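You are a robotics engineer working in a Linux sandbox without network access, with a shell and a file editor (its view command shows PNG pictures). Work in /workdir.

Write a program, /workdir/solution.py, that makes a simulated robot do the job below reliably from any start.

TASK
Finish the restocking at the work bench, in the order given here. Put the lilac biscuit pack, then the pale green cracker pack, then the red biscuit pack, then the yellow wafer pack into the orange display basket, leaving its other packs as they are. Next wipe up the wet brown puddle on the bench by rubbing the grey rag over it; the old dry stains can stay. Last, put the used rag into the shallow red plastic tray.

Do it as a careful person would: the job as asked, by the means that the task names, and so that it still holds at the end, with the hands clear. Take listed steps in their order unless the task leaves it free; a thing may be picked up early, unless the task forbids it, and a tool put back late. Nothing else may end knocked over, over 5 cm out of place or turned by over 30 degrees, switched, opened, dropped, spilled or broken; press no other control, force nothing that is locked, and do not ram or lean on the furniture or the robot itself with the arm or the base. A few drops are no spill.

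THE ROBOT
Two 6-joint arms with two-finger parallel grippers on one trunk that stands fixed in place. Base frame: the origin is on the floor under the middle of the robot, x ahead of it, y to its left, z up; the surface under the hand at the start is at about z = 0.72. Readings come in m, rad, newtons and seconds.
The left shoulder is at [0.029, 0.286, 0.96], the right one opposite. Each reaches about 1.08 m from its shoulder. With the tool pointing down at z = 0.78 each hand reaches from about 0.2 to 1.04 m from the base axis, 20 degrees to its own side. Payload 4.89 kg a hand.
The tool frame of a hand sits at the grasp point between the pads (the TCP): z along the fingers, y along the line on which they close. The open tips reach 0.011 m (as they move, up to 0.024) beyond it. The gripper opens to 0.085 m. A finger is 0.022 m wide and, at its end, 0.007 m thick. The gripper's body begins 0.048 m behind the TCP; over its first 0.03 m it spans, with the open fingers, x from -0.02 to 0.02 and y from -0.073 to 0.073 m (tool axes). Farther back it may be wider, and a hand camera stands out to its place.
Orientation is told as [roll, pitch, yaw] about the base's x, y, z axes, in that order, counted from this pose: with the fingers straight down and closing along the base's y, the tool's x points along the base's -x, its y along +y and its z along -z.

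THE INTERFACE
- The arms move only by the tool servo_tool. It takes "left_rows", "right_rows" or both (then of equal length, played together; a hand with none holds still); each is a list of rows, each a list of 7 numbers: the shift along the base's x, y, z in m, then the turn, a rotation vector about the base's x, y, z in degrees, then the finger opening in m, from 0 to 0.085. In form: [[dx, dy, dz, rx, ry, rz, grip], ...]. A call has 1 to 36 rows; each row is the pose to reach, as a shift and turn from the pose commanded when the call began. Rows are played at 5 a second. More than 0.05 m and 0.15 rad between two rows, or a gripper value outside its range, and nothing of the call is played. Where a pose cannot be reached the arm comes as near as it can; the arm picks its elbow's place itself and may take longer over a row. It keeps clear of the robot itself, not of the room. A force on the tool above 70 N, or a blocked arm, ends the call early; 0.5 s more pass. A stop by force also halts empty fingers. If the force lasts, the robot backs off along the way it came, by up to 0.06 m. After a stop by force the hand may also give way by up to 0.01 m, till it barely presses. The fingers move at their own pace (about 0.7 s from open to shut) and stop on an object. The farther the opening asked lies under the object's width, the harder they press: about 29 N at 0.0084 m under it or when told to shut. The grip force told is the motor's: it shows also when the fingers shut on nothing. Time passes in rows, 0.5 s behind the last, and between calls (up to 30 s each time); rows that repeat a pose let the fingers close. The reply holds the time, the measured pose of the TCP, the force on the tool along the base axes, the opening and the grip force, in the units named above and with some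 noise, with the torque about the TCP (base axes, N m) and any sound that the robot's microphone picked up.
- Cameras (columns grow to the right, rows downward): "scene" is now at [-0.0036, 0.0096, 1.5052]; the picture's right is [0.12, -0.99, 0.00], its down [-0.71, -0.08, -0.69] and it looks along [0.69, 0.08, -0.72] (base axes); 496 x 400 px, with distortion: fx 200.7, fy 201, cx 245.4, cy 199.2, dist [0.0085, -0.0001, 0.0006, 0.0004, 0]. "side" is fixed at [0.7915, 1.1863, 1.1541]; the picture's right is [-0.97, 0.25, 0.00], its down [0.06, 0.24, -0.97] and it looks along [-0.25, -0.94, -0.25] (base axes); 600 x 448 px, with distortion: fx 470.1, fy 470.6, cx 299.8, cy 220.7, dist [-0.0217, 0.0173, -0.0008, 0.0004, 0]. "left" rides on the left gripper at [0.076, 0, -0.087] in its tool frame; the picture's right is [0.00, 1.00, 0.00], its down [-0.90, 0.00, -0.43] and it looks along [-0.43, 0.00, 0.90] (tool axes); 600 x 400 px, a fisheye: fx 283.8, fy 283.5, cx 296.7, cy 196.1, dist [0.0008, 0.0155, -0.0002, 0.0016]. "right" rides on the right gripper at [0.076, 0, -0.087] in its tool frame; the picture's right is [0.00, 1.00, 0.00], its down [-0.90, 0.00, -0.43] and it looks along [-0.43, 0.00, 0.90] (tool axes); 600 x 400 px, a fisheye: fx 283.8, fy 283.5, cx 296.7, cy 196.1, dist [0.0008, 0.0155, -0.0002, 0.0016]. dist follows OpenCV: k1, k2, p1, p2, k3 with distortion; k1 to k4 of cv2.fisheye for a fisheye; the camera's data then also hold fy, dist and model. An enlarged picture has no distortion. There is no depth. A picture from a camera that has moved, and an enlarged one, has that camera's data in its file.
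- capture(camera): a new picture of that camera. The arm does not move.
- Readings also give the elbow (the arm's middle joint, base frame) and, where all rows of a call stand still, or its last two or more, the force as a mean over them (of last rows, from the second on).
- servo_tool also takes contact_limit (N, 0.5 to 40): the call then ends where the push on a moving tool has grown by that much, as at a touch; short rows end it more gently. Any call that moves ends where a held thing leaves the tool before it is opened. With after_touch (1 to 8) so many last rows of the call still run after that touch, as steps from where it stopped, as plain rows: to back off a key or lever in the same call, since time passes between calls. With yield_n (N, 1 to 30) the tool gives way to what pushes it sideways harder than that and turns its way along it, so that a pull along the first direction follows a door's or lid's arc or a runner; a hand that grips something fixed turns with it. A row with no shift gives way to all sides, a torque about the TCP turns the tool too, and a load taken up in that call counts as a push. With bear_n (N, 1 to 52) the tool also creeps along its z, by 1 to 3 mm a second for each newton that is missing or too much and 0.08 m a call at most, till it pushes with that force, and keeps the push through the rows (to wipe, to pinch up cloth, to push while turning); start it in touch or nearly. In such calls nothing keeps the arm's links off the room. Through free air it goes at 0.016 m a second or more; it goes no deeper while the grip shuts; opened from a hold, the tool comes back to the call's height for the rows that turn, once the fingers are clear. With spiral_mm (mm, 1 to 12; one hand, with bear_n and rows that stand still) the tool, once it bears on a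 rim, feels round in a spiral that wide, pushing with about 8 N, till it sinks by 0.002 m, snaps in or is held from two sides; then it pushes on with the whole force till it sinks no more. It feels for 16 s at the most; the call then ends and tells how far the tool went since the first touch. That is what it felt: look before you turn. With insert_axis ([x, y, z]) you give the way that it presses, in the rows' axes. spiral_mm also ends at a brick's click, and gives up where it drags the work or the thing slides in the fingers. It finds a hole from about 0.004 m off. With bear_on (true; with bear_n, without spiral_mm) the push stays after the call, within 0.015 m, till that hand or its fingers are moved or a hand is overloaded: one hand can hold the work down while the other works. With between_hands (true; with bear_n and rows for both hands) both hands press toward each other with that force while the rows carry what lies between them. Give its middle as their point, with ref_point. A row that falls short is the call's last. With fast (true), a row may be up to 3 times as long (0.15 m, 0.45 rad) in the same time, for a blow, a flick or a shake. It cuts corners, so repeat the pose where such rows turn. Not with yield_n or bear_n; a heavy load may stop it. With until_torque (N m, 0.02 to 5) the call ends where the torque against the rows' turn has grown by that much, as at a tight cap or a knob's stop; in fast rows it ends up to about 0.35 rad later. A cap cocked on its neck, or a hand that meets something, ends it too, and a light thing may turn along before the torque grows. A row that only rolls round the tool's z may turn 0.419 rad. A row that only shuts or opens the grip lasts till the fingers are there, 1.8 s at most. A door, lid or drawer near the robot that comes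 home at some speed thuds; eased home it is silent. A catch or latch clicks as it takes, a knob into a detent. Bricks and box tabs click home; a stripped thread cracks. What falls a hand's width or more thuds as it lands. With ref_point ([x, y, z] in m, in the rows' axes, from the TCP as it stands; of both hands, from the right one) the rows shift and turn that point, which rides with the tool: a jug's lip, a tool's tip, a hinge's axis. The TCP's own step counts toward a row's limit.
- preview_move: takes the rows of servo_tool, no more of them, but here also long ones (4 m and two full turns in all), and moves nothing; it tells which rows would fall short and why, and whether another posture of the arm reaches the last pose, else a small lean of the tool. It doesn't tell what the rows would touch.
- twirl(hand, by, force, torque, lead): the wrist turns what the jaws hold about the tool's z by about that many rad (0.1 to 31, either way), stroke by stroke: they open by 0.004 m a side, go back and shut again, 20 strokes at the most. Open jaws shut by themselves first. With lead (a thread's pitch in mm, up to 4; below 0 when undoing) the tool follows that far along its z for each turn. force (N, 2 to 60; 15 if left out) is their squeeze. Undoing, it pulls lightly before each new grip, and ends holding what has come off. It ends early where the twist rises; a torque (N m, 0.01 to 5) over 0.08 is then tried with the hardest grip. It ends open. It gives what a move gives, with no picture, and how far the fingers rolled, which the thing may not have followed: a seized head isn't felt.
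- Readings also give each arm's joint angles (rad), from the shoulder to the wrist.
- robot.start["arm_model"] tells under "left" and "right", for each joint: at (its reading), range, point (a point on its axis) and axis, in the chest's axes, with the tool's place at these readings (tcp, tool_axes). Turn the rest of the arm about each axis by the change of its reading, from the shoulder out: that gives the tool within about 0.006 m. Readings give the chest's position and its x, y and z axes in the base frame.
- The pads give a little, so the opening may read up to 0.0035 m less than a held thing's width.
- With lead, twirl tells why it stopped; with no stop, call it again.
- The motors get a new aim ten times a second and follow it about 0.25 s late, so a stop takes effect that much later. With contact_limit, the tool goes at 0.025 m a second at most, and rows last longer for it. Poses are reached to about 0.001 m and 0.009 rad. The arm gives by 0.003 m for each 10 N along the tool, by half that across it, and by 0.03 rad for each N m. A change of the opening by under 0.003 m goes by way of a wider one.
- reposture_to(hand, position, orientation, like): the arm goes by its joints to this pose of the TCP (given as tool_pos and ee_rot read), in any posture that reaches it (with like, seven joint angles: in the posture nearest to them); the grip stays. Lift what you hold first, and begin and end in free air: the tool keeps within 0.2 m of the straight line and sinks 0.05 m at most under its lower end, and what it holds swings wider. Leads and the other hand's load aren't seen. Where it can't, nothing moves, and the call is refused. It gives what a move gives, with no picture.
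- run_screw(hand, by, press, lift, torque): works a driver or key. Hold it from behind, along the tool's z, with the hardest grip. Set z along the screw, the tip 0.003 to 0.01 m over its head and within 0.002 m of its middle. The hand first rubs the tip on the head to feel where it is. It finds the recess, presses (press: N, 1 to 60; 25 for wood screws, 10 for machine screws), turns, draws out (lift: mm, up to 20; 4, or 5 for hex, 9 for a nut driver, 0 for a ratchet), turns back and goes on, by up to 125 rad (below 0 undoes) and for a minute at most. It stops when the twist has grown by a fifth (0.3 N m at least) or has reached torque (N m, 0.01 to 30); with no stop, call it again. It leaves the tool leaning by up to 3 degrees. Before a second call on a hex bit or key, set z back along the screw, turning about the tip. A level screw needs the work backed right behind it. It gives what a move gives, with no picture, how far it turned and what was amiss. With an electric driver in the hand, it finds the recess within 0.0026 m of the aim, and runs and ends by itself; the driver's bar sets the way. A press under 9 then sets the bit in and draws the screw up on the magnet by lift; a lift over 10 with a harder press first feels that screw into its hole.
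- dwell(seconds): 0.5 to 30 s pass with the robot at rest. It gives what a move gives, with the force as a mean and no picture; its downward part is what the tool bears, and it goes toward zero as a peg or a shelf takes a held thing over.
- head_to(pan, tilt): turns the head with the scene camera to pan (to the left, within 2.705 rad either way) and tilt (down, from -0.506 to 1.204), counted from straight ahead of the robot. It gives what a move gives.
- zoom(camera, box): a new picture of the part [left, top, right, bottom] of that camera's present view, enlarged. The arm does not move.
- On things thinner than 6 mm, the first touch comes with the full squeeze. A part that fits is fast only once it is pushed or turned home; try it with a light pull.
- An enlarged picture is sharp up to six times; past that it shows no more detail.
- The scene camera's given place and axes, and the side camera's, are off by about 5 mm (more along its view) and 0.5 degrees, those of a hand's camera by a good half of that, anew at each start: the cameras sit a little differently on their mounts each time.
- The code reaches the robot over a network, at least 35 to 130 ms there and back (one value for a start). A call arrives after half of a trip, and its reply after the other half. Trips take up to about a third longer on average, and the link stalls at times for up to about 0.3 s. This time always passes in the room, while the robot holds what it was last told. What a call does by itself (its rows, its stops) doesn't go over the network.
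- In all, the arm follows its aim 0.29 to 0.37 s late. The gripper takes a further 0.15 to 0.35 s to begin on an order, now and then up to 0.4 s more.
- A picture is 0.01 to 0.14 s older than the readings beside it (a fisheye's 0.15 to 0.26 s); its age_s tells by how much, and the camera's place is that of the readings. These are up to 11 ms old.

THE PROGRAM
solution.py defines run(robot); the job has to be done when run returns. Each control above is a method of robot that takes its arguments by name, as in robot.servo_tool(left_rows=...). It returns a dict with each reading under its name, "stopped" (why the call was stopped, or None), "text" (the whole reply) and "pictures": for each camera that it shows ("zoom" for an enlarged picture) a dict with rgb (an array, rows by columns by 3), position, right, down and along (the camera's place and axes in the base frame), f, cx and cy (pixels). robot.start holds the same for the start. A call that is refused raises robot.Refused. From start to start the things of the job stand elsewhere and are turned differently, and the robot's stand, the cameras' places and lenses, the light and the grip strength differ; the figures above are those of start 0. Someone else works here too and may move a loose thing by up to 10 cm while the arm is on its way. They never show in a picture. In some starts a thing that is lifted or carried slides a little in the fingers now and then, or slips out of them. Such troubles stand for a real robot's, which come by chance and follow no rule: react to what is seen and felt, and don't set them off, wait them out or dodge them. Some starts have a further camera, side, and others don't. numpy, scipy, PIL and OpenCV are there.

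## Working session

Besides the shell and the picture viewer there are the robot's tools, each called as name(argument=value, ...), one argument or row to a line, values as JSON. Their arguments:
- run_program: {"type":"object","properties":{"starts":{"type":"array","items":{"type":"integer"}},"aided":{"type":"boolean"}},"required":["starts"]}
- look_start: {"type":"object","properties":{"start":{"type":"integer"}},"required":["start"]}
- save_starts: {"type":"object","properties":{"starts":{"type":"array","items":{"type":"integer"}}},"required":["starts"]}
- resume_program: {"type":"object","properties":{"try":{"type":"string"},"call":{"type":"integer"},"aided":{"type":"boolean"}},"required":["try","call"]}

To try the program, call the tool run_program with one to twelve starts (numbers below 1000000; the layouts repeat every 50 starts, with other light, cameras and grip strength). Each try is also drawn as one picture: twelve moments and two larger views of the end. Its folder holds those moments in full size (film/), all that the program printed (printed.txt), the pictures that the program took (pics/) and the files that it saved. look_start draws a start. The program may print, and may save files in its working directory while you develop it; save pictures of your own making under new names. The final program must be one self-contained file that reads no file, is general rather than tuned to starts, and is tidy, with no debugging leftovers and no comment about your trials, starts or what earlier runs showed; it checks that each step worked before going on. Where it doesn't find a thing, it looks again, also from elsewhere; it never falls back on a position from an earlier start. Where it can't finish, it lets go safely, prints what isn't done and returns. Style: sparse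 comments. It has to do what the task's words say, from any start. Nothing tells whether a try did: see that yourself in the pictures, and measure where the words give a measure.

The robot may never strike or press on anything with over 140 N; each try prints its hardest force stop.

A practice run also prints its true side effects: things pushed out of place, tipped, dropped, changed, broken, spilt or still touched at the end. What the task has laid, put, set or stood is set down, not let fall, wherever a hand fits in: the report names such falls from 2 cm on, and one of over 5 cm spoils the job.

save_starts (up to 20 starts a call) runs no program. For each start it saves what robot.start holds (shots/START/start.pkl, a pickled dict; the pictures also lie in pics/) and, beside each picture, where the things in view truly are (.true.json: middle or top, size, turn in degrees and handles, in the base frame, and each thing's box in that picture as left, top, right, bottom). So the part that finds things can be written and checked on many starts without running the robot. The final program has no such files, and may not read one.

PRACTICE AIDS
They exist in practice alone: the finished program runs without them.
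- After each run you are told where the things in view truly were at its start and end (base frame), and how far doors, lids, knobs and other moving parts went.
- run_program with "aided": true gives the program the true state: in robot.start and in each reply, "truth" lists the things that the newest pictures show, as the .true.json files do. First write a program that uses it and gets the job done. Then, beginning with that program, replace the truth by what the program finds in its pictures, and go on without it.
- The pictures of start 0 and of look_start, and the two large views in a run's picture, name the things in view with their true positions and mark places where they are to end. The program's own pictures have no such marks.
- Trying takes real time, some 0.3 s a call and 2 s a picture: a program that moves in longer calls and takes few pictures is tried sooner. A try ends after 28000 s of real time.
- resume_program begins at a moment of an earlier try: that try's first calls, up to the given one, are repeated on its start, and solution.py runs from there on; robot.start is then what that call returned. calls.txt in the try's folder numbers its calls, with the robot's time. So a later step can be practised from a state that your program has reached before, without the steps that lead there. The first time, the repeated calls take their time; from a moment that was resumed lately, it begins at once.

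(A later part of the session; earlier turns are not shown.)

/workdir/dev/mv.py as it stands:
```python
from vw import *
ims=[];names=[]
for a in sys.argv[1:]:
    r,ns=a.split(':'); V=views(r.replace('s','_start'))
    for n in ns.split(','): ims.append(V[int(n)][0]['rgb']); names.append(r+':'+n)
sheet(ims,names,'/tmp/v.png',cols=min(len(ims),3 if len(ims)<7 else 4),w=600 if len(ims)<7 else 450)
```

```bash
cd /workdir/dev && cat p3_job.py | sed -n 1,380p
```

```text
# ---------------------------------------------------------------- moving and looking

class Unfinished(Exception):
    """A step of the job could not be done."""


class Blocked(Unfinished):
    """An arm did not get where it was sent."""


class Lost(Exception):
    """What the hand held is no longer in it."""


class Body:
    """Motion to absolute poses, and pictures as views."""

    def __init__(self, robot):
        self.robot = robot
        self.readings = dict(robot.start)
        self.grips = dict.fromkeys(SIDE, OPEN)
        self.least_width = dict.fromkeys(SIDE, 0.0)
        self.mounts = {hand: [] for hand in SIDE}
        self.whites = {}
        self.bench = np.zeros(WORKSPACE.shape, bool)

    def tcp(self, hand):
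        return np.array(self.readings[hand + "_tool_pos"])

    def rpy(self, hand):
        return np.array(self.readings[hand + "_ee_rot"])

    def width(self, hand):
        return self.readings[hand + "_gripper_width"]

    def play(self, hand, shifts, **options):
        """One servo call; tells whether it ran to its end."""
        rows = [[*map(float, shift), self.grips[hand]] for shift in shifts]
        self.readings.update(self.robot.servo_tool(**{hand + "_rows": rows}, **options))
        if self.width(hand) < self.least_width[hand] != 0:
            raise Lost
        return not self.readings["stopped"]

    def grip(self, hand, opening):
        self.grips[hand], self.least_width[hand] = float(opening), 0.0
        self.play(hand, np.zeros((2, 6)))
        return self.width(hand)

    def hold(self, hand, least_width):
        """From now on, fingers that close to less than this have lost their load."""
        self.least_width[hand] = least_width

    def shifts(self, hand, points, rpys):
        turns = Rotation.from_euler("xyz", rpys) * Rotation.from_euler("xyz", self.rpy(hand)).inv()
        return np.hstack([points - self.tcp(hand), turns.as_rotvec(degrees=True)])

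    def reaches(self, hand, point, rpy):
        row = [*map(float, self.shifts(hand, point, rpy)), self.grips[hand]]
        return "fall short" not in self.robot.preview_move(**{hand + "_rows": [row]})["text"]

    def path(self, hand, stops, pace):
        """Poses, a row apart, that ease the wrist through stops and turn it the way its last joint allows."""
        points = np.array([self.tcp(hand), *(point for point, _ in stops)], float)
        rpys = np.array([self.rpy(hand), *(rpy for _, rpy in stops)], float)
        arm = posture(hand, points, tool_axes(rpys))
        rpys[:, 2] = arm.heading + arm.roll + wrap(rpys[:, 2] - arm.heading - arm.roll)
        corners = np.hstack([arm.wrist, rpys])

        def tcps(states):
            return states[:, :3] + HAND_LENGTH * tool_axes(states[:, 3:])[..., 2]

        states = [corners[0]] * 2
        for a, b in zip(corners, corners[1:]):
            length = 20 * np.linalg.norm(np.diff(tcps(np.linspace(a, b, 21)), axis=0), axis=1).max()
            steps = max(length / pace, np.abs(b - a)[3:].sum() / 0.135, 1)
            states.extend(np.linspace(a, b, int(np.ceil(steps)) + 1)[1:])
        states = np.array(states + [corners[-1]] * 3)
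        states = (states[:-2] + states[1:-1] + states[2:]) / 3
        return tcps(states), states[:, 3:]

    def move(self, hand, stops, pace):
        """Tells whether the last of the stops was reached."""
        points, rpys = self.path(hand, stops, pace)
        while len(points):
            count = np.cumprod(np.abs(rpys[:36] - rpys[0]).sum(1) < 2.8).sum()
            played = self.play(hand, self.shifts(hand, points[:count], rpys[:count]))
            left = self.shifts(hand, points[count - 1], rpys[count - 1])
            if not played or np.linalg.norm(left[:3]) > 0.009 or np.linalg.norm(left[3:]) > 3:
                return False
            # The next call starts with the pose just reached, which keeps its first row short.
            points, rpys = (part[count - (count < len(part)):] for part in (points, rpys))
        return True

    def follow(self, hand, route, pace=0.04):
        """Follow the stops that route() gives, asking for them anew if the arm is held up."""
        for _ in range(3):
            if self.move(hand, route(), pace):
                return
            self.play(hand, np.zeros((3, 6)))
            pace = min(pace, 0.02)
        raise Blocked(f"the {hand} arm did not reach {np.round(route()[-1][0], 2)}")

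    def go(self, hand, point, rpy=None, pace=0.04):
        stops = [(point, self.rpy(hand) if rpy is None else rpy)]
        self.follow(hand, lambda: stops, pace)

    def above(self, hand, z):
        return within_reach(hand, at_height(self.tcp(hand), z), self.rpy(hand))

    def rise(self, hand, z, pace=0.04):
        if self.tcp(hand)[2] < z - 0.01:
            self.go(hand, self.above(hand, z), pace=pace)

    def travel(self, hand, point, rpy):
        """Go to a pose by way of a height that clears everything on the bench."""
        def route():
            shift, stops = self.shifts(hand, point, rpy), []
            near = 0.04 if min(point[2], self.tcp(hand)[2]) > CARRY_Z else 0.01
            if np.linalg.norm(shift[:2]) > near or np.linalg.norm(shift[3:]) > 5:
                if self.tcp(hand)[2] < TRAVEL_Z - 0.02:
                    stops.append((self.above(hand, TRAVEL_Z), self.rpy(hand)))
                if point[2] < TRAVEL_Z - 0.03:
                    stops.append((within_reach(hand, at_height(point, TRAVEL_Z), rpy), rpy))
            return stops + [(point, rpy)]

        if (np.abs(self.shifts(hand, point, rpy)) > [0.005] * 3 + [1.5] * 3).any():
            self.follow(hand, route)

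    def feel(self, hand, point, force):
        """Creep toward a point; tells whether something was touched on the way."""
        way = point - self.tcp(hand)
        steps = int(np.clip(np.linalg.norm(way) / 0.004, 2, 36))
        shifts = np.linspace(0, 1, steps + 1)[1:, None] * np.append(way, [0, 0, 0])
        touched = not self.play(hand, shifts, contact_limit=force)
        if "leant on" in self.readings["text"] or "arm was blocked" in self.readings["text"]:
            raise Blocked(f"the {hand} arm met something")
        return touched

    def view(self, camera, picture):
        view = View(dict(picture), robot_spheres(self.readings), self.whites.get(camera), self.bench)
        self.whites.setdefault(camera, view.white)
        if camera in SIDE:
            axes, mounts = tool_axes(self.rpy(camera)), self.mounts[camera]
            if self.width(camera) > OPEN - 0.002 and len(mounts) < 7:
                offset, fit = mount_error(view, self.tcp(camera), axes, self.width(camera))
                if fit > 0.55:
                    mounts.append(offset)
            if mounts:
                view.picture["position"] = picture["position"] + axes @ np.median(mounts, 0)
        return view

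    def look(self, camera):
        return self.view(camera, self.robot.capture(camera=camera)["pictures"][camera])

    def look_from_head(self, point, radius):
        """An enlarged picture of the surroundings of a point."""
        x, y, z = point - np.asarray(self.robot.start["pictures"]["scene"]["position"])
        tilt = min(np.arctan2(-z, np.hypot(x, y)), 1.15)
        reply = self.robot.head_to(pan=float(np.arctan2(y, x)), tilt=float(tilt))
        self.readings.update(reply)
        picture = self.robot.capture(camera="scene")["pictures"]["scene"]
        size = np.array(picture["rgb"].shape[1::-1])
        half = size * np.clip(picture["f"] * radius / np.linalg.norm([x, y, z]) / size[1], 0.09, 0.45)
        middle = project(picture, point).clip(half, size - half)
        box = [int(v) for v in (*(middle - half), *(middle + half))]
        return self.view("scene", self.robot.zoom(camera="scene", box=box)["pictures"]["zoom"])


def other(hand):
    return "right" if hand == "left" else "left"


def nearer_hand(point):
    return "left" if point[1] > 0 else "right"


def within_reach(hand, point, rpy):
    """The point, shifted to or from the shoulder until the hand can be there."""
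    point, axes = np.array(point, float), tool_axes(rpy)
    for _ in range(100):
        stretch = posture(hand, point, axes).stretch
        if 0.2 < stretch < STRETCH_RANGE[1]:
            break
        point[:2] += np.sign(0.5 - stretch) * 0.005 * unit((point - shoulder(hand))[:2])
    return point


# ---------------------------------------------------------------- the job

TRAVEL_Z = RIM_Z + 0.08
SURVEY_Z = BENCH_Z + 0.35
SURVEY_SPOTS = ((0.45, 0.25), (0.45, -0.3), (0.75, 0.35), (0.75, -0.35), (0.6, -0.01), (0.6, -0.6))
HOVER = 0.055
RUB_FORCE = 8
SLIDE_FORCE = 3


class Job:
    def __init__(self, robot):
        self.body, self.scene = Body(robot), Scene()
        self.tray = self.rag_place = self.puddle = None
        self.taken_from = {}
        self.todo = [f"put the {kind.name} into the basket" for kind in PACKS]
        self.todo += ["wipe up the puddle", "put the rag into the tray"]

    def run(self):
        self.survey()
        for kind in PACKS:
            self.restock(kind)
            self.todo.pop(0)
        for step in (self.wipe, self.stow_rag):
            step()
            self.todo.pop(0)

    def park(self, hand):
        self.body.travel(hand, np.array([0.47, 0.56 * SIDE[hand], SURVEY_Z]), [0, 0, 0])

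    def travel(self, hand, point, rpy):
        self.park(other(hand))
        self.body.travel(hand, point, rpy)

    def look_at(self, hand, point, z=SURVEY_Z):
        rpy = [0, 0.15, 0.5 * easy_yaw(hand, point, 0)]
        self.travel(hand, within_reach(hand, at_height(point, z), rpy), rpy)
        return self.body.look(hand)

    def more_views(self, near=None):
        """Views from one place after another, for finding something; both hands must be empty."""
        if near is not None:
            yield self.look_at(nearer_hand(near), near, TRAVEL_Z + 0.04)
        for hand in SIDE:
            self.park(hand)
        yield self.body.look_from_head(np.array([0.58, 0.0, BENCH_Z]), 0.6)
        for spot in SURVEY_SPOTS:
            yield self.look_at(nearer_hand(spot), spot)

    def search(self, name, finder, near=None):
        for view in self.more_views(near):
            found = finder(view)
            if found is not None:
                return found
        raise Unfinished(f"the {name} was not found")

    def on_bench(self, view, kind, least, near=None):
        scene = self.scene

        def accept(fit):
            moved = 0.1 if near is None else np.linalg.norm((fit.pose - near)[:2])
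            on_tray = self.tray is not None and outline_distance(TRAY, self.tray, fit.pose) < 0.01
            elsewhere = moved > 0.16 or scene.in_basket(fit.pose) or on_tray and kind.colour in TRAY.colour \
                or WORKSPACE.read(scene.clutter, fit.pose[None])[0] < -0.01
            return not elsewhere and (moved < 0.01 or stands_out(view, kind, fit))

        return find_on_bench(view, kind, least, accept, near)

    def see_tray(self, view, least=0.4):
        found = find_on_bench(view, TRAY, least)
        if found is not None:
            self.tray = found.pose
        return found

    # -- first look

    def survey(self):
        body, scene = self.body, self.scene
        pictures = body.robot.start["pictures"]
        views = [body.view(camera, pictures[camera]) for camera in (*SIDE, "scene") if camera in pictures]
        for hand in SIDE:
            self.park(hand)
        views[2:] = [body.look("right"), body.look_from_head(np.array([0.68, 0.0, BENCH_Z]), 0.55)]
        body.bench = WORKSPACE.hull(np.any([view.bare for view in views], 0))
        scene.basket = find_basket(views)
        if scene.basket is None:
            scene.basket = self.search("basket", lambda view: find_basket([view, views[-1]]))
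        self.map_basket()

        def first(finder):
            return next((found for found in map(finder, views) if found is not None), None)

        first(self.see_rag)
        first(lambda view: self.see_tray(view, 0.6))
        packs = {kind: first(lambda view: self.on_bench(view, kind, 0.75)) for kind in PACKS}
        scene.packs = {kind: found for kind, found in packs.items() if found is not None}
        self.puddle = first(find_puddle)
        bare = np.any([view.bare for view in views], 0)
        basket = (np.abs(to_local(scene.basket, WORKSPACE.xy)) < [0.25, 0.21]).all(-1)
        clutter = np.any([find_clutter(view) for view in views], 0) & ~bare & ~basket
        scene.clutter = WORKSPACE.distance(WORKSPACE.opened(clutter, 0.02))

    def basket_views(self, hands, nearest_first=False):
        """Views into the basket from above, each of which has corrected its pose."""
        body = self.body
        for hand in hands:
            above = at_height(self.scene.basket, RIM_Z + 0.16)
            heading = posture(hand, above, tool_axes([0, 0, 0])).heading
            # The picture's wider side runs along the basket.
            rolls = wrap(self.scene.basket[2] - heading + np.pi * np.array([0.5, -0.5, 0])).clip(-2.8, 2.8)
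            if nearest_first:
                now = posture(hand, body.tcp(hand), tool_axes(body.rpy(hand))).roll
                rolls = sorted(rolls[:2], key=lambda roll: abs(roll - now))
            for roll in rolls:
                rpy = [0, 0.2 if abs(roll) > 0.9 else -0.2, heading + roll]
                self.travel(hand, within_reach(hand, above, rpy), rpy)
                view = body.look(hand)
                if self.track_basket(view):
                    yield view

    def map_basket(self):
        """Fit the basket from above and see where its own packs stand."""
        scene = self.scene
        stock, known = np.ones(BASKET_FLOOR.shape, bool), np.zeros(BASKET_FLOOR.shape, bool)
        middle = (np.abs(BASKET_FLOOR.xy) < [0.15, 0.11]).all(-1)
        hand = nearer_hand(scene.basket)
        for view in self.basket_views((hand, other(hand))):
            found, seen = find_stock(view, scene.basket)
            stock, known = stock & found, known | seen
            if known[middle].mean() > 0.97:
                break
        if known[middle].mean() < 0.7:
            raise Unfinished("the inside of the basket could not be seen")
        scene.stock = BASKET_FLOOR.distance(stock) - 0.003

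    def track_basket(self, view):
        pose, fit = refine_basket(view, self.scene.basket)
        if fit < 0.7:
            rough = find_basket([view])
            starts = [self.scene.basket + np.pi * UP] + ([] if rough is None else [rough])
            better = max((refine_basket(view, start) for start in starts), key=lambda found: found[1])
            pose, fit = better if better[1] > fit + 0.1 else (pose, fit)
        if fit > 0.55:
            self.scene.basket = pose
        return fit > 0.55

    # -- packs

    def restock(self, kind):
        body, scene, dead_ends = self.body, self.scene, 0
        for _ in range(16):
            if kind not in scene.packs:
                scene.packs[kind] = self.locate(kind)
            plan = max((scene.plan(hand, kind) for hand in SIDE), key=lambda p: p.score)
            room = max(room[0] for room, _ in scene.pick_options(plan.hand, kind, plan.grip))
            try:
                if room < 0.003 and self.slide_pack(kind):
                    scene.forget_obstructions()
                elif min(room, plan.clearance) > -0.003:
                    grip = self.pick(kind, plan)
                    if grip is not None and self.lay(kind, plan, grip):
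                        return
                elif dead_ends < 2:
                    dead_ends += 1
                    scene.forget_obstructions()
                    del scene.packs[kind]
                else:
                    break
            except Lost:
                body.grip(plan.hand, kind.width)
            except Blocked:
                hand = min(SIDE, key=lambda side: body.tcp(side)[2])
                scene.refused.append((hand, tool_axes(body.rpy(hand))))
                scene.blocked.append(plan.spot)
            for hand in SIDE:
                self.put_back(hand)
        found = scene.packs.pop(kind, None) or self.locate(kind)
        if not scene.in_basket(found.pose):
            raise Unfinished(f"the {kind.name} could not be brought into the basket")
        print(f"The {kind.name} fell into the basket and could not be taken up again to be set down.")
        scene.note_laid(kind, found)

    def locate(self, kind):
        """Find a pack anew, on the bench or in the basket."""
        scene = self.scene
        into_basket = self.basket_views((nearer_hand(scene.basket),))
        for count, view in enumerate(self.more_views()):
            found = self.on_bench(view, kind, 0.45)
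            if found is not None and found.contrast < 0.75:
                closer = self.look_at(nearer_hand(found.pose), found.pose, TRAVEL_Z)
                found = self.on_bench(closer, kind, 0.68 if count < 3 else 0.5, found.pose)
```

```bash
cd /workdir/dev && python3 mv.py 025s62:23,24,25,30,31,32; sed -n 380,706p p3_job.py
```

```text
                found = self.on_bench(closer, kind, 0.68 if count < 3 else 0.5, found.pose)
            if found is None and count % 2 == 0:
                view = next(into_basket, None)
                found = view and find_in_basket(view, kind, scene.basket)
            if found is not None:
                return found
        raise Unfinished(f"the {kind.name} was not found")

    def pick(self, kind, plan):
        """Take up a pack; gives the grip as it came out, or None to plan again."""
        body, scene, hand, grip = self.body, self.scene, plan.hand, plan.grip
        roll = posture(hand, plan.place, tool_axes(plan.rpy)).roll

        def ease(option):
            room, pose = option
            tcp, rpy = self.grasp(kind, grip, pose[2])
            return room[0] - 0.001 * abs(posture(hand, tcp, tool_axes(rpy)).roll - roll)

        yaw = max(scene.pick_options(hand, kind, grip), key=ease)[1][2]
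        aim, aim_rpy = self.grasp(kind, grip, yaw)
        opening = body.grips[hand] = scene.opening(kind)
        self.travel(hand, aim + HOVER * UP, aim_rpy)
        if not self.sight(hand, kind):
            return None
        tcp, rpy = self.grasp(kind, grip, yaw)
        room, _ = min(scene.pick_options(hand, kind, grip), key=lambda option: abs(wrap(option[1][2] - yaw)))
        if np.linalg.norm(tcp - aim) > 0.02 or abs(wrap(rpy[2] - aim_rpy[2])) > 0.15 or room[0] < -0.003:
            return None
        if not body.reaches(hand, tcp, rpy):
            raise Blocked(f"the {kind.name} is out of reach")
        body.go(hand, tcp + 0.02 * UP, rpy)
        touched = body.feel(hand, tcp, 4)
        if not self.sight(hand, kind):
            return None
        off = to_local([*self.grasp(kind, grip, yaw)[0][:2], rpy[2]], body.tcp(hand))
        if (np.abs(off) > [0.012, 0.008]).any():
            return None
        if touched:
            # The tips swing down as they close.
            swing = tip_reach(kind.width) - tip_reach(opening)
            body.go(hand, body.tcp(hand) + swing * UP)
        if abs(body.grip(hand, 0) - kind.width) > 0.006:
            body.grip(hand, opening)
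            if touched:
                scene.note_obstruction(kind, hand, rpy)
            return None
        body.hold(hand, kind.width - 0.012)
        self.taken_from[hand] = body.tcp(hand), body.rpy(hand)
        del scene.packs[kind]
        scene.forget_obstructions()
        return Grip(grip.lean, grip.shift + off[0])

    def grasp(self, kind, grip, yaw):
        """TCP and orientation for gripping a pack where it was last seen, from the end nearest a yaw."""
        (x, y, seen_yaw), base = self.scene.packs[kind][:2]
        tcp, rotation = lying_pose(kind, grip, np.array([x, y, yaw + wrap(seen_yaw - yaw, np.pi)]), base)
        return tcp, rotation.as_euler("xyz")

    def sight(self, hand, kind):
        """Update a pack's pose from the hand's camera; tells whether it is still about there."""
        scene, view = self.scene, self.body.look(hand)
        last = scene.packs.pop(kind).pose
        if scene.in_basket(last):
            found = find_in_basket(view, kind, scene.basket)
        else:
            found = self.on_bench(view, kind, 0.45, last)
        if found is not None:
            scene.packs[kind] = found
        return found is not None

    def slide_pack(self, kind):
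        """Draw a hemmed-in pack into the open with the finger tips; tells whether that could be tried."""
        body, scene = self.body, self.scene
        hand, tcp, rpy, way, room, _ = max((scene.plan_slide(hand, kind, body.bench) for hand in SIDE),
                                           key=lambda slide: slide.score)
        if room < 0 or np.linalg.norm(way) < 0.004:
            return False
        before = scene.packs[kind].pose
        body.grips[hand] = 0.0
        self.travel(hand, tcp + way / 2 + HOVER * UP, rpy)
        if self.sight(hand, kind) and np.linalg.norm((scene.packs[kind].pose - before)[:2]) < 0.012:
            tcp = tcp + at_height(scene.packs[kind].pose - before, 0)
            if any(body.feel(hand, tcp + rise * UP, 3) for rise in (0.02, -0.02)):
                steps = np.clip(np.arange(-2, 18) / 16, 0, 1)
                shift = np.pad((tcp + way - body.tcp(hand))[:2], (0, 4))
                body.play(hand, np.outer(steps, shift), bear_n=SLIDE_FORCE)
            body.follow(hand, lambda: [(tcp + way + rise * UP, rpy) for rise in (0.03, 0.1)], pace=0.02)
            self.sight(hand, kind)
        return True

    def lay(self, kind, plan, grip):
        """Carry a held pack to the basket and set it down; tells whether it then lies there."""
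        body, scene, hand = self.body, self.scene, plan.hand
        for attempt in range(6):
            self.travel(hand, plan.entry, plan.rpy)
            view = body.look(hand)
            seen = grip_in_hand(view, kind, grip, body.tcp(hand), body.rpy(hand))
            grip = seen or grip
            if attempt < 3 and (basket_has_moved(view, scene.basket) and self.basket_shift(hand) > 0.006
                                or abs(grip.shift - plan.grip.shift) > 0.008):
                plan = scene.plan(hand, kind, grip)
                continue
            if plan.clearance < 0:
                break
            self.travel(hand, plan.entry, plan.rpy)
            if seen and not scene.blocked:
                body.go(hand, plan.place + 0.025 * unit(plan.entry - plan.place), pace=0.03)
            excess = self.lower(hand, plan)
            if excess < min(0.016 + 0.008 * len(scene.blocked), 0.035):
                body.grip(hand, kind.width + RELEASE_GAP)
                scene.laid[kind] = plan.spot, plan.top + max(excess, 0)
                scene.blocked.clear()
                body.go(hand, plan.entry, pace=0.025)
                return self.check_laid(hand, kind)
            scene.blocked.append(plan.spot)
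            body.go(hand, plan.entry, pace=0.025)
            if len(scene.blocked) == 1:
                self.basket_shift(hand)
            plan = scene.plan(hand, kind, grip)
        return False

    def lower(self, hand, plan):
        """Go down into the basket until the pack rests; tells how much higher than planned that is."""
        body = self.body

        def excess():
            return body.tcp(hand)[2] - plan.place[2]

        try:
            for force in (2.5, 3.5, 3.5):
                before = excess()
                touched = body.feel(hand, plan.place - 0.012 * UP, force)
                if not touched or not 0.006 < excess() < before - 0.002:
                    break
        except Blocked:
            return np.inf
        except Lost:
            if excess() > 0.01:
                raise
        return excess()

    def basket_shift(self, hand):
        """Look at the basket again, and tell how far it was from where it was thought to be."""
        before = self.scene.basket
        next(self.basket_views((hand,), nearest_first=True), None)
        return np.linalg.norm((self.scene.basket - before) * [1, 1, 0.1])

    def check_laid(self, hand, kind):
        """A pack counts as laid if it shows in the basket, or at least nowhere on the bench."""
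        scene, view = self.scene, self.body.look(hand)
        spot, top = scene.laid[kind]
        pose = at_height(to_world(scene.basket, spot[:2]), spot[2] + scene.basket[2])
        if shows_at(view, kind, pose, top):
            return True
        found = find_in_basket(view, kind, scene.basket)
        if found is not None:
            scene.note_laid(kind, found)
            return True
        found = self.on_bench(next(self.more_views()), kind, 0.6)
        if found is not None:
            scene.packs[kind] = found
            del scene.laid[kind]
        return found is None

    # -- rag

    def see_rag(self, view):
        self.see_tray(view, 0.55)
        rag = find_rag(view, self.tray)
        if rag is not None:
            self.rag_place = rag.folds
        return rag

    def take_rag(self, hand):
        body = self.body
        for attempt in range(6):
            rag = self.search("rag", self.see_rag, self.rag_place)
            pinch, rpy = self.scene.plan_pinch(hand, rag, self.tray, attempt)
            body.grips[hand] = OPEN
            self.travel(hand, at_height(pinch, BENCH_Z + 0.14), rpy)
            again = find_rag(body.look(hand), self.tray) or rag
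            if np.linalg.norm(again.folds - rag.folds) > 0.035 + 0.015 * attempt:
                continue
            body.go(hand, at_height(pinch, BENCH_Z + 0.07))
            body.feel(hand, pinch, 6)
            if bared_share(body.look(hand), again.points) > 0.12 + 0.1 * attempt:
                continue
            body.grips[hand] = 0.0
            body.play(hand, np.outer([0, 0, 0.3, 0.6, 1, 1, 1], [0, 0, 0.005, 0, 0, 0]))
            if body.width(hand) > (0.005 if attempt < 3 else 0.0025):
                body.hold(hand, 0.0012)
                self.taken_from[hand] = body.tcp(hand), body.rpy(hand)
                return
            body.grip(hand, OPEN)
        raise Unfinished("the rag could not be picked up")

    def with_rag(self, hand, action):
        """Do something with the rag in hand, picking it up again whenever it is lost."""
        for _ in range(5):
            try:
                if not self.body.least_width[hand]:
                    self.take_rag(hand)
                return action()
            except Lost:
                self.rag_place = self.body.tcp(hand)
                self.body.grip(hand, OPEN)
        raise Unfinished("the rag keeps slipping out of the hand")

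    def wipe(self):
        body, hand = self.body, "left"
        near = None if self.puddle is None else self.puddle.mean(0)
        wet = self.puddle = self.search("puddle", find_puddle, near)
        patch = Grid(wet.mean(0), np.ptp(wet, axis=0) / 2 + 0.09, 0.0015)
        puddle = patch.grown(patch.marked(wet), 0.002)
        from_puddle = patch.distance(puddle)
        middle = at_height(wet.mean(0), BENCH_Z)
        self.park(hand)
        tint, _ = brown_tint(body.look_from_head(middle, 0.17), patch)
        stains = patch.grown(patch.large((tint > 0.018) & (from_puddle > 0.025), 3e-5), 0.015)
        watched = (from_puddle < 0.06) & ~stains

        for _ in range(4):
            self.with_rag(hand, lambda: self.rub(hand, wet))
            tint, seen = brown_tint(body.look_from_head(middle, 0.17), patch)
            film = patch.large((tint > 0.022) & seen & watched, 3e-5) | puddle & ~seen
            if not film.any():
                return
            wet = patch.xy[film]
        if patch.area(film) > 0.05 * patch.area(puddle):
            raise Unfinished("a wet film still shows where the puddle was")

    def rub(self, hand, wet):
        """Rub to and fro over wet points, keeping off the tray, then lift the rag out of the view."""
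        body = self.body
        body.rise(hand, TRAVEL_Z)
        middle = wet.mean(0)
        self.see_tray(body.look_from_head(at_height(middle if self.tray is None else self.tray, BENCH_Z), 0.3))
        away = np.array([0.0, -SIDE[hand]])
        if self.tray is not None:
            away = tray_push(self.tray, middle[None])[1][0]
        frame = np.array([*middle, np.arctan2(away[1], away[0]) - np.pi / 2])
        local = to_local(frame, wet)
        low, high = local.min(0) - [0.025, 0.008], local.max(0) + [0.025, 0.008]
        lanes = np.linspace(high[1], low[1], int((high[1] - low[1]) / 0.018) + 2)
        lanes = np.append(lanes, (lanes[:0:-1] + lanes[-2::-1]) / 2)
        stroke = np.linspace(low[0], high[0], int((high[0] - low[0]) / 0.02) + 2)
        path = to_world(frame, [(x, y) for i, y in enumerate([*lanes, high[1]]) for x in stroke[::(-1) ** i]])
        if self.tray is not None:
            gap, outward = tray_push(self.tray, path)
            path += np.clip(0.04 - gap, 0, 0.04)[:, None] * outward

        self.travel(hand, at_height(path[0], TRAVEL_Z), [0, 0, easy_yaw(hand, middle, frame[2])])
        body.go(hand, at_height(path[0], BENCH_Z + 0.065), pace=0.025)
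        body.feel(hand, at_height(path[0], BENCH_Z + 0.02), 5)
        for part in np.array_split(path, len(path) // 34 + 1):
            shifts = np.pad(part - body.tcp(hand)[:2], ((1, 1), (0, 4)))
            shifts[-1] = shifts[-2]
            if not body.play(hand, shifts, bear_n=RUB_FORCE):
                break
        body.rise(hand, TRAVEL_Z, pace=0.03)
        body.go(hand, at_height(self.puddle.mean(0) + [0.08, 0.25 * SIDE[hand]], TRAVEL_Z))

    def stow_rag(self):
        body, hand = self.body, "left"
        for _ in range(4):
            self.with_rag(hand, lambda: self.lay_rag(hand))
            rag = self.see_rag(body.look(hand)) or self.search("rag", self.see_rag, self.tray)
            inside = (outline_distance(TRAY, self.tray, rag.points) < 0).mean()
            if inside > 0.93:
                return
        if inside < 0.75:
            raise Unfinished("the rag hangs out of the tray")

    def tray_views(self, hand):
        """Views in which to look for the tray while one hand holds the rag."""
        body = self.body
        yield body.look(hand)
        yield body.look_from_head(at_height(body.tcp(hand), BENCH_Z), 0.35)
        yield from self.more_views()

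    def lay_rag(self, hand):
        body = self.body
        body.rise(hand, TRAVEL_Z)
        for _ in range(4):
            aim = self.tray
            if aim is not None:
                self.travel(hand, at_height(aim, TRAVEL_Z), [0, 0, easy_yaw(hand, aim, aim[2] + np.pi / 2)])
            if not any(self.see_tray(view) for view in self.tray_views(hand)):
                raise Unfinished("the tray was not found")
            if aim is not None and np.linalg.norm((self.tray - aim)[:2]) < 0.03:
                break
        body.go(hand, at_height(self.tray, BENCH_Z + 0.19), upright(hand, self.tray, self.tray[2]))
        body.go(hand, at_height(self.tray, BENCH_Z + 0.075), pace=0.015)
        body.feel(hand, at_height(self.tray, BENCH_Z + 0.033), 3)
        body.grip(hand, min(OPEN, body.width(hand) + 0.04))
        body.rise(hand, BENCH_Z + 0.13, pace=0.015)
        body.grips[hand] = OPEN
        body.rise(hand, TRAVEL_Z + 0.03)

    # -- giving up

    def put_back(self, hand):
        """Set what a hand still holds down where it was taken from."""
        body = self.body
        if body.least_width[hand]:
            tcp, rpy = self.taken_from[hand]
            with suppress(Lost):
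                self.travel(hand, tcp + 0.05 * UP, rpy)
                body.feel(hand, tcp, 4)
            body.grip(hand, min(OPEN, max(body.width(hand) + 0.01, 0.05)))
        body.rise(hand, TRAVEL_Z - 0.02, pace=0.025)

    def let_go(self):
        for step in (self.put_back, self.park):
            for hand in SIDE:
                with suppress(Unfinished, Lost, self.body.robot.Refused):
                    step(hand)


def run(robot):
    job = Job(robot)
    try:
        job.run()
    except (Unfinished, robot.Refused) as problem:
        print(f"Stopped: {problem}. Not done: {'; '.join(job.todo)}.")
    finally:
        job.let_go()
```

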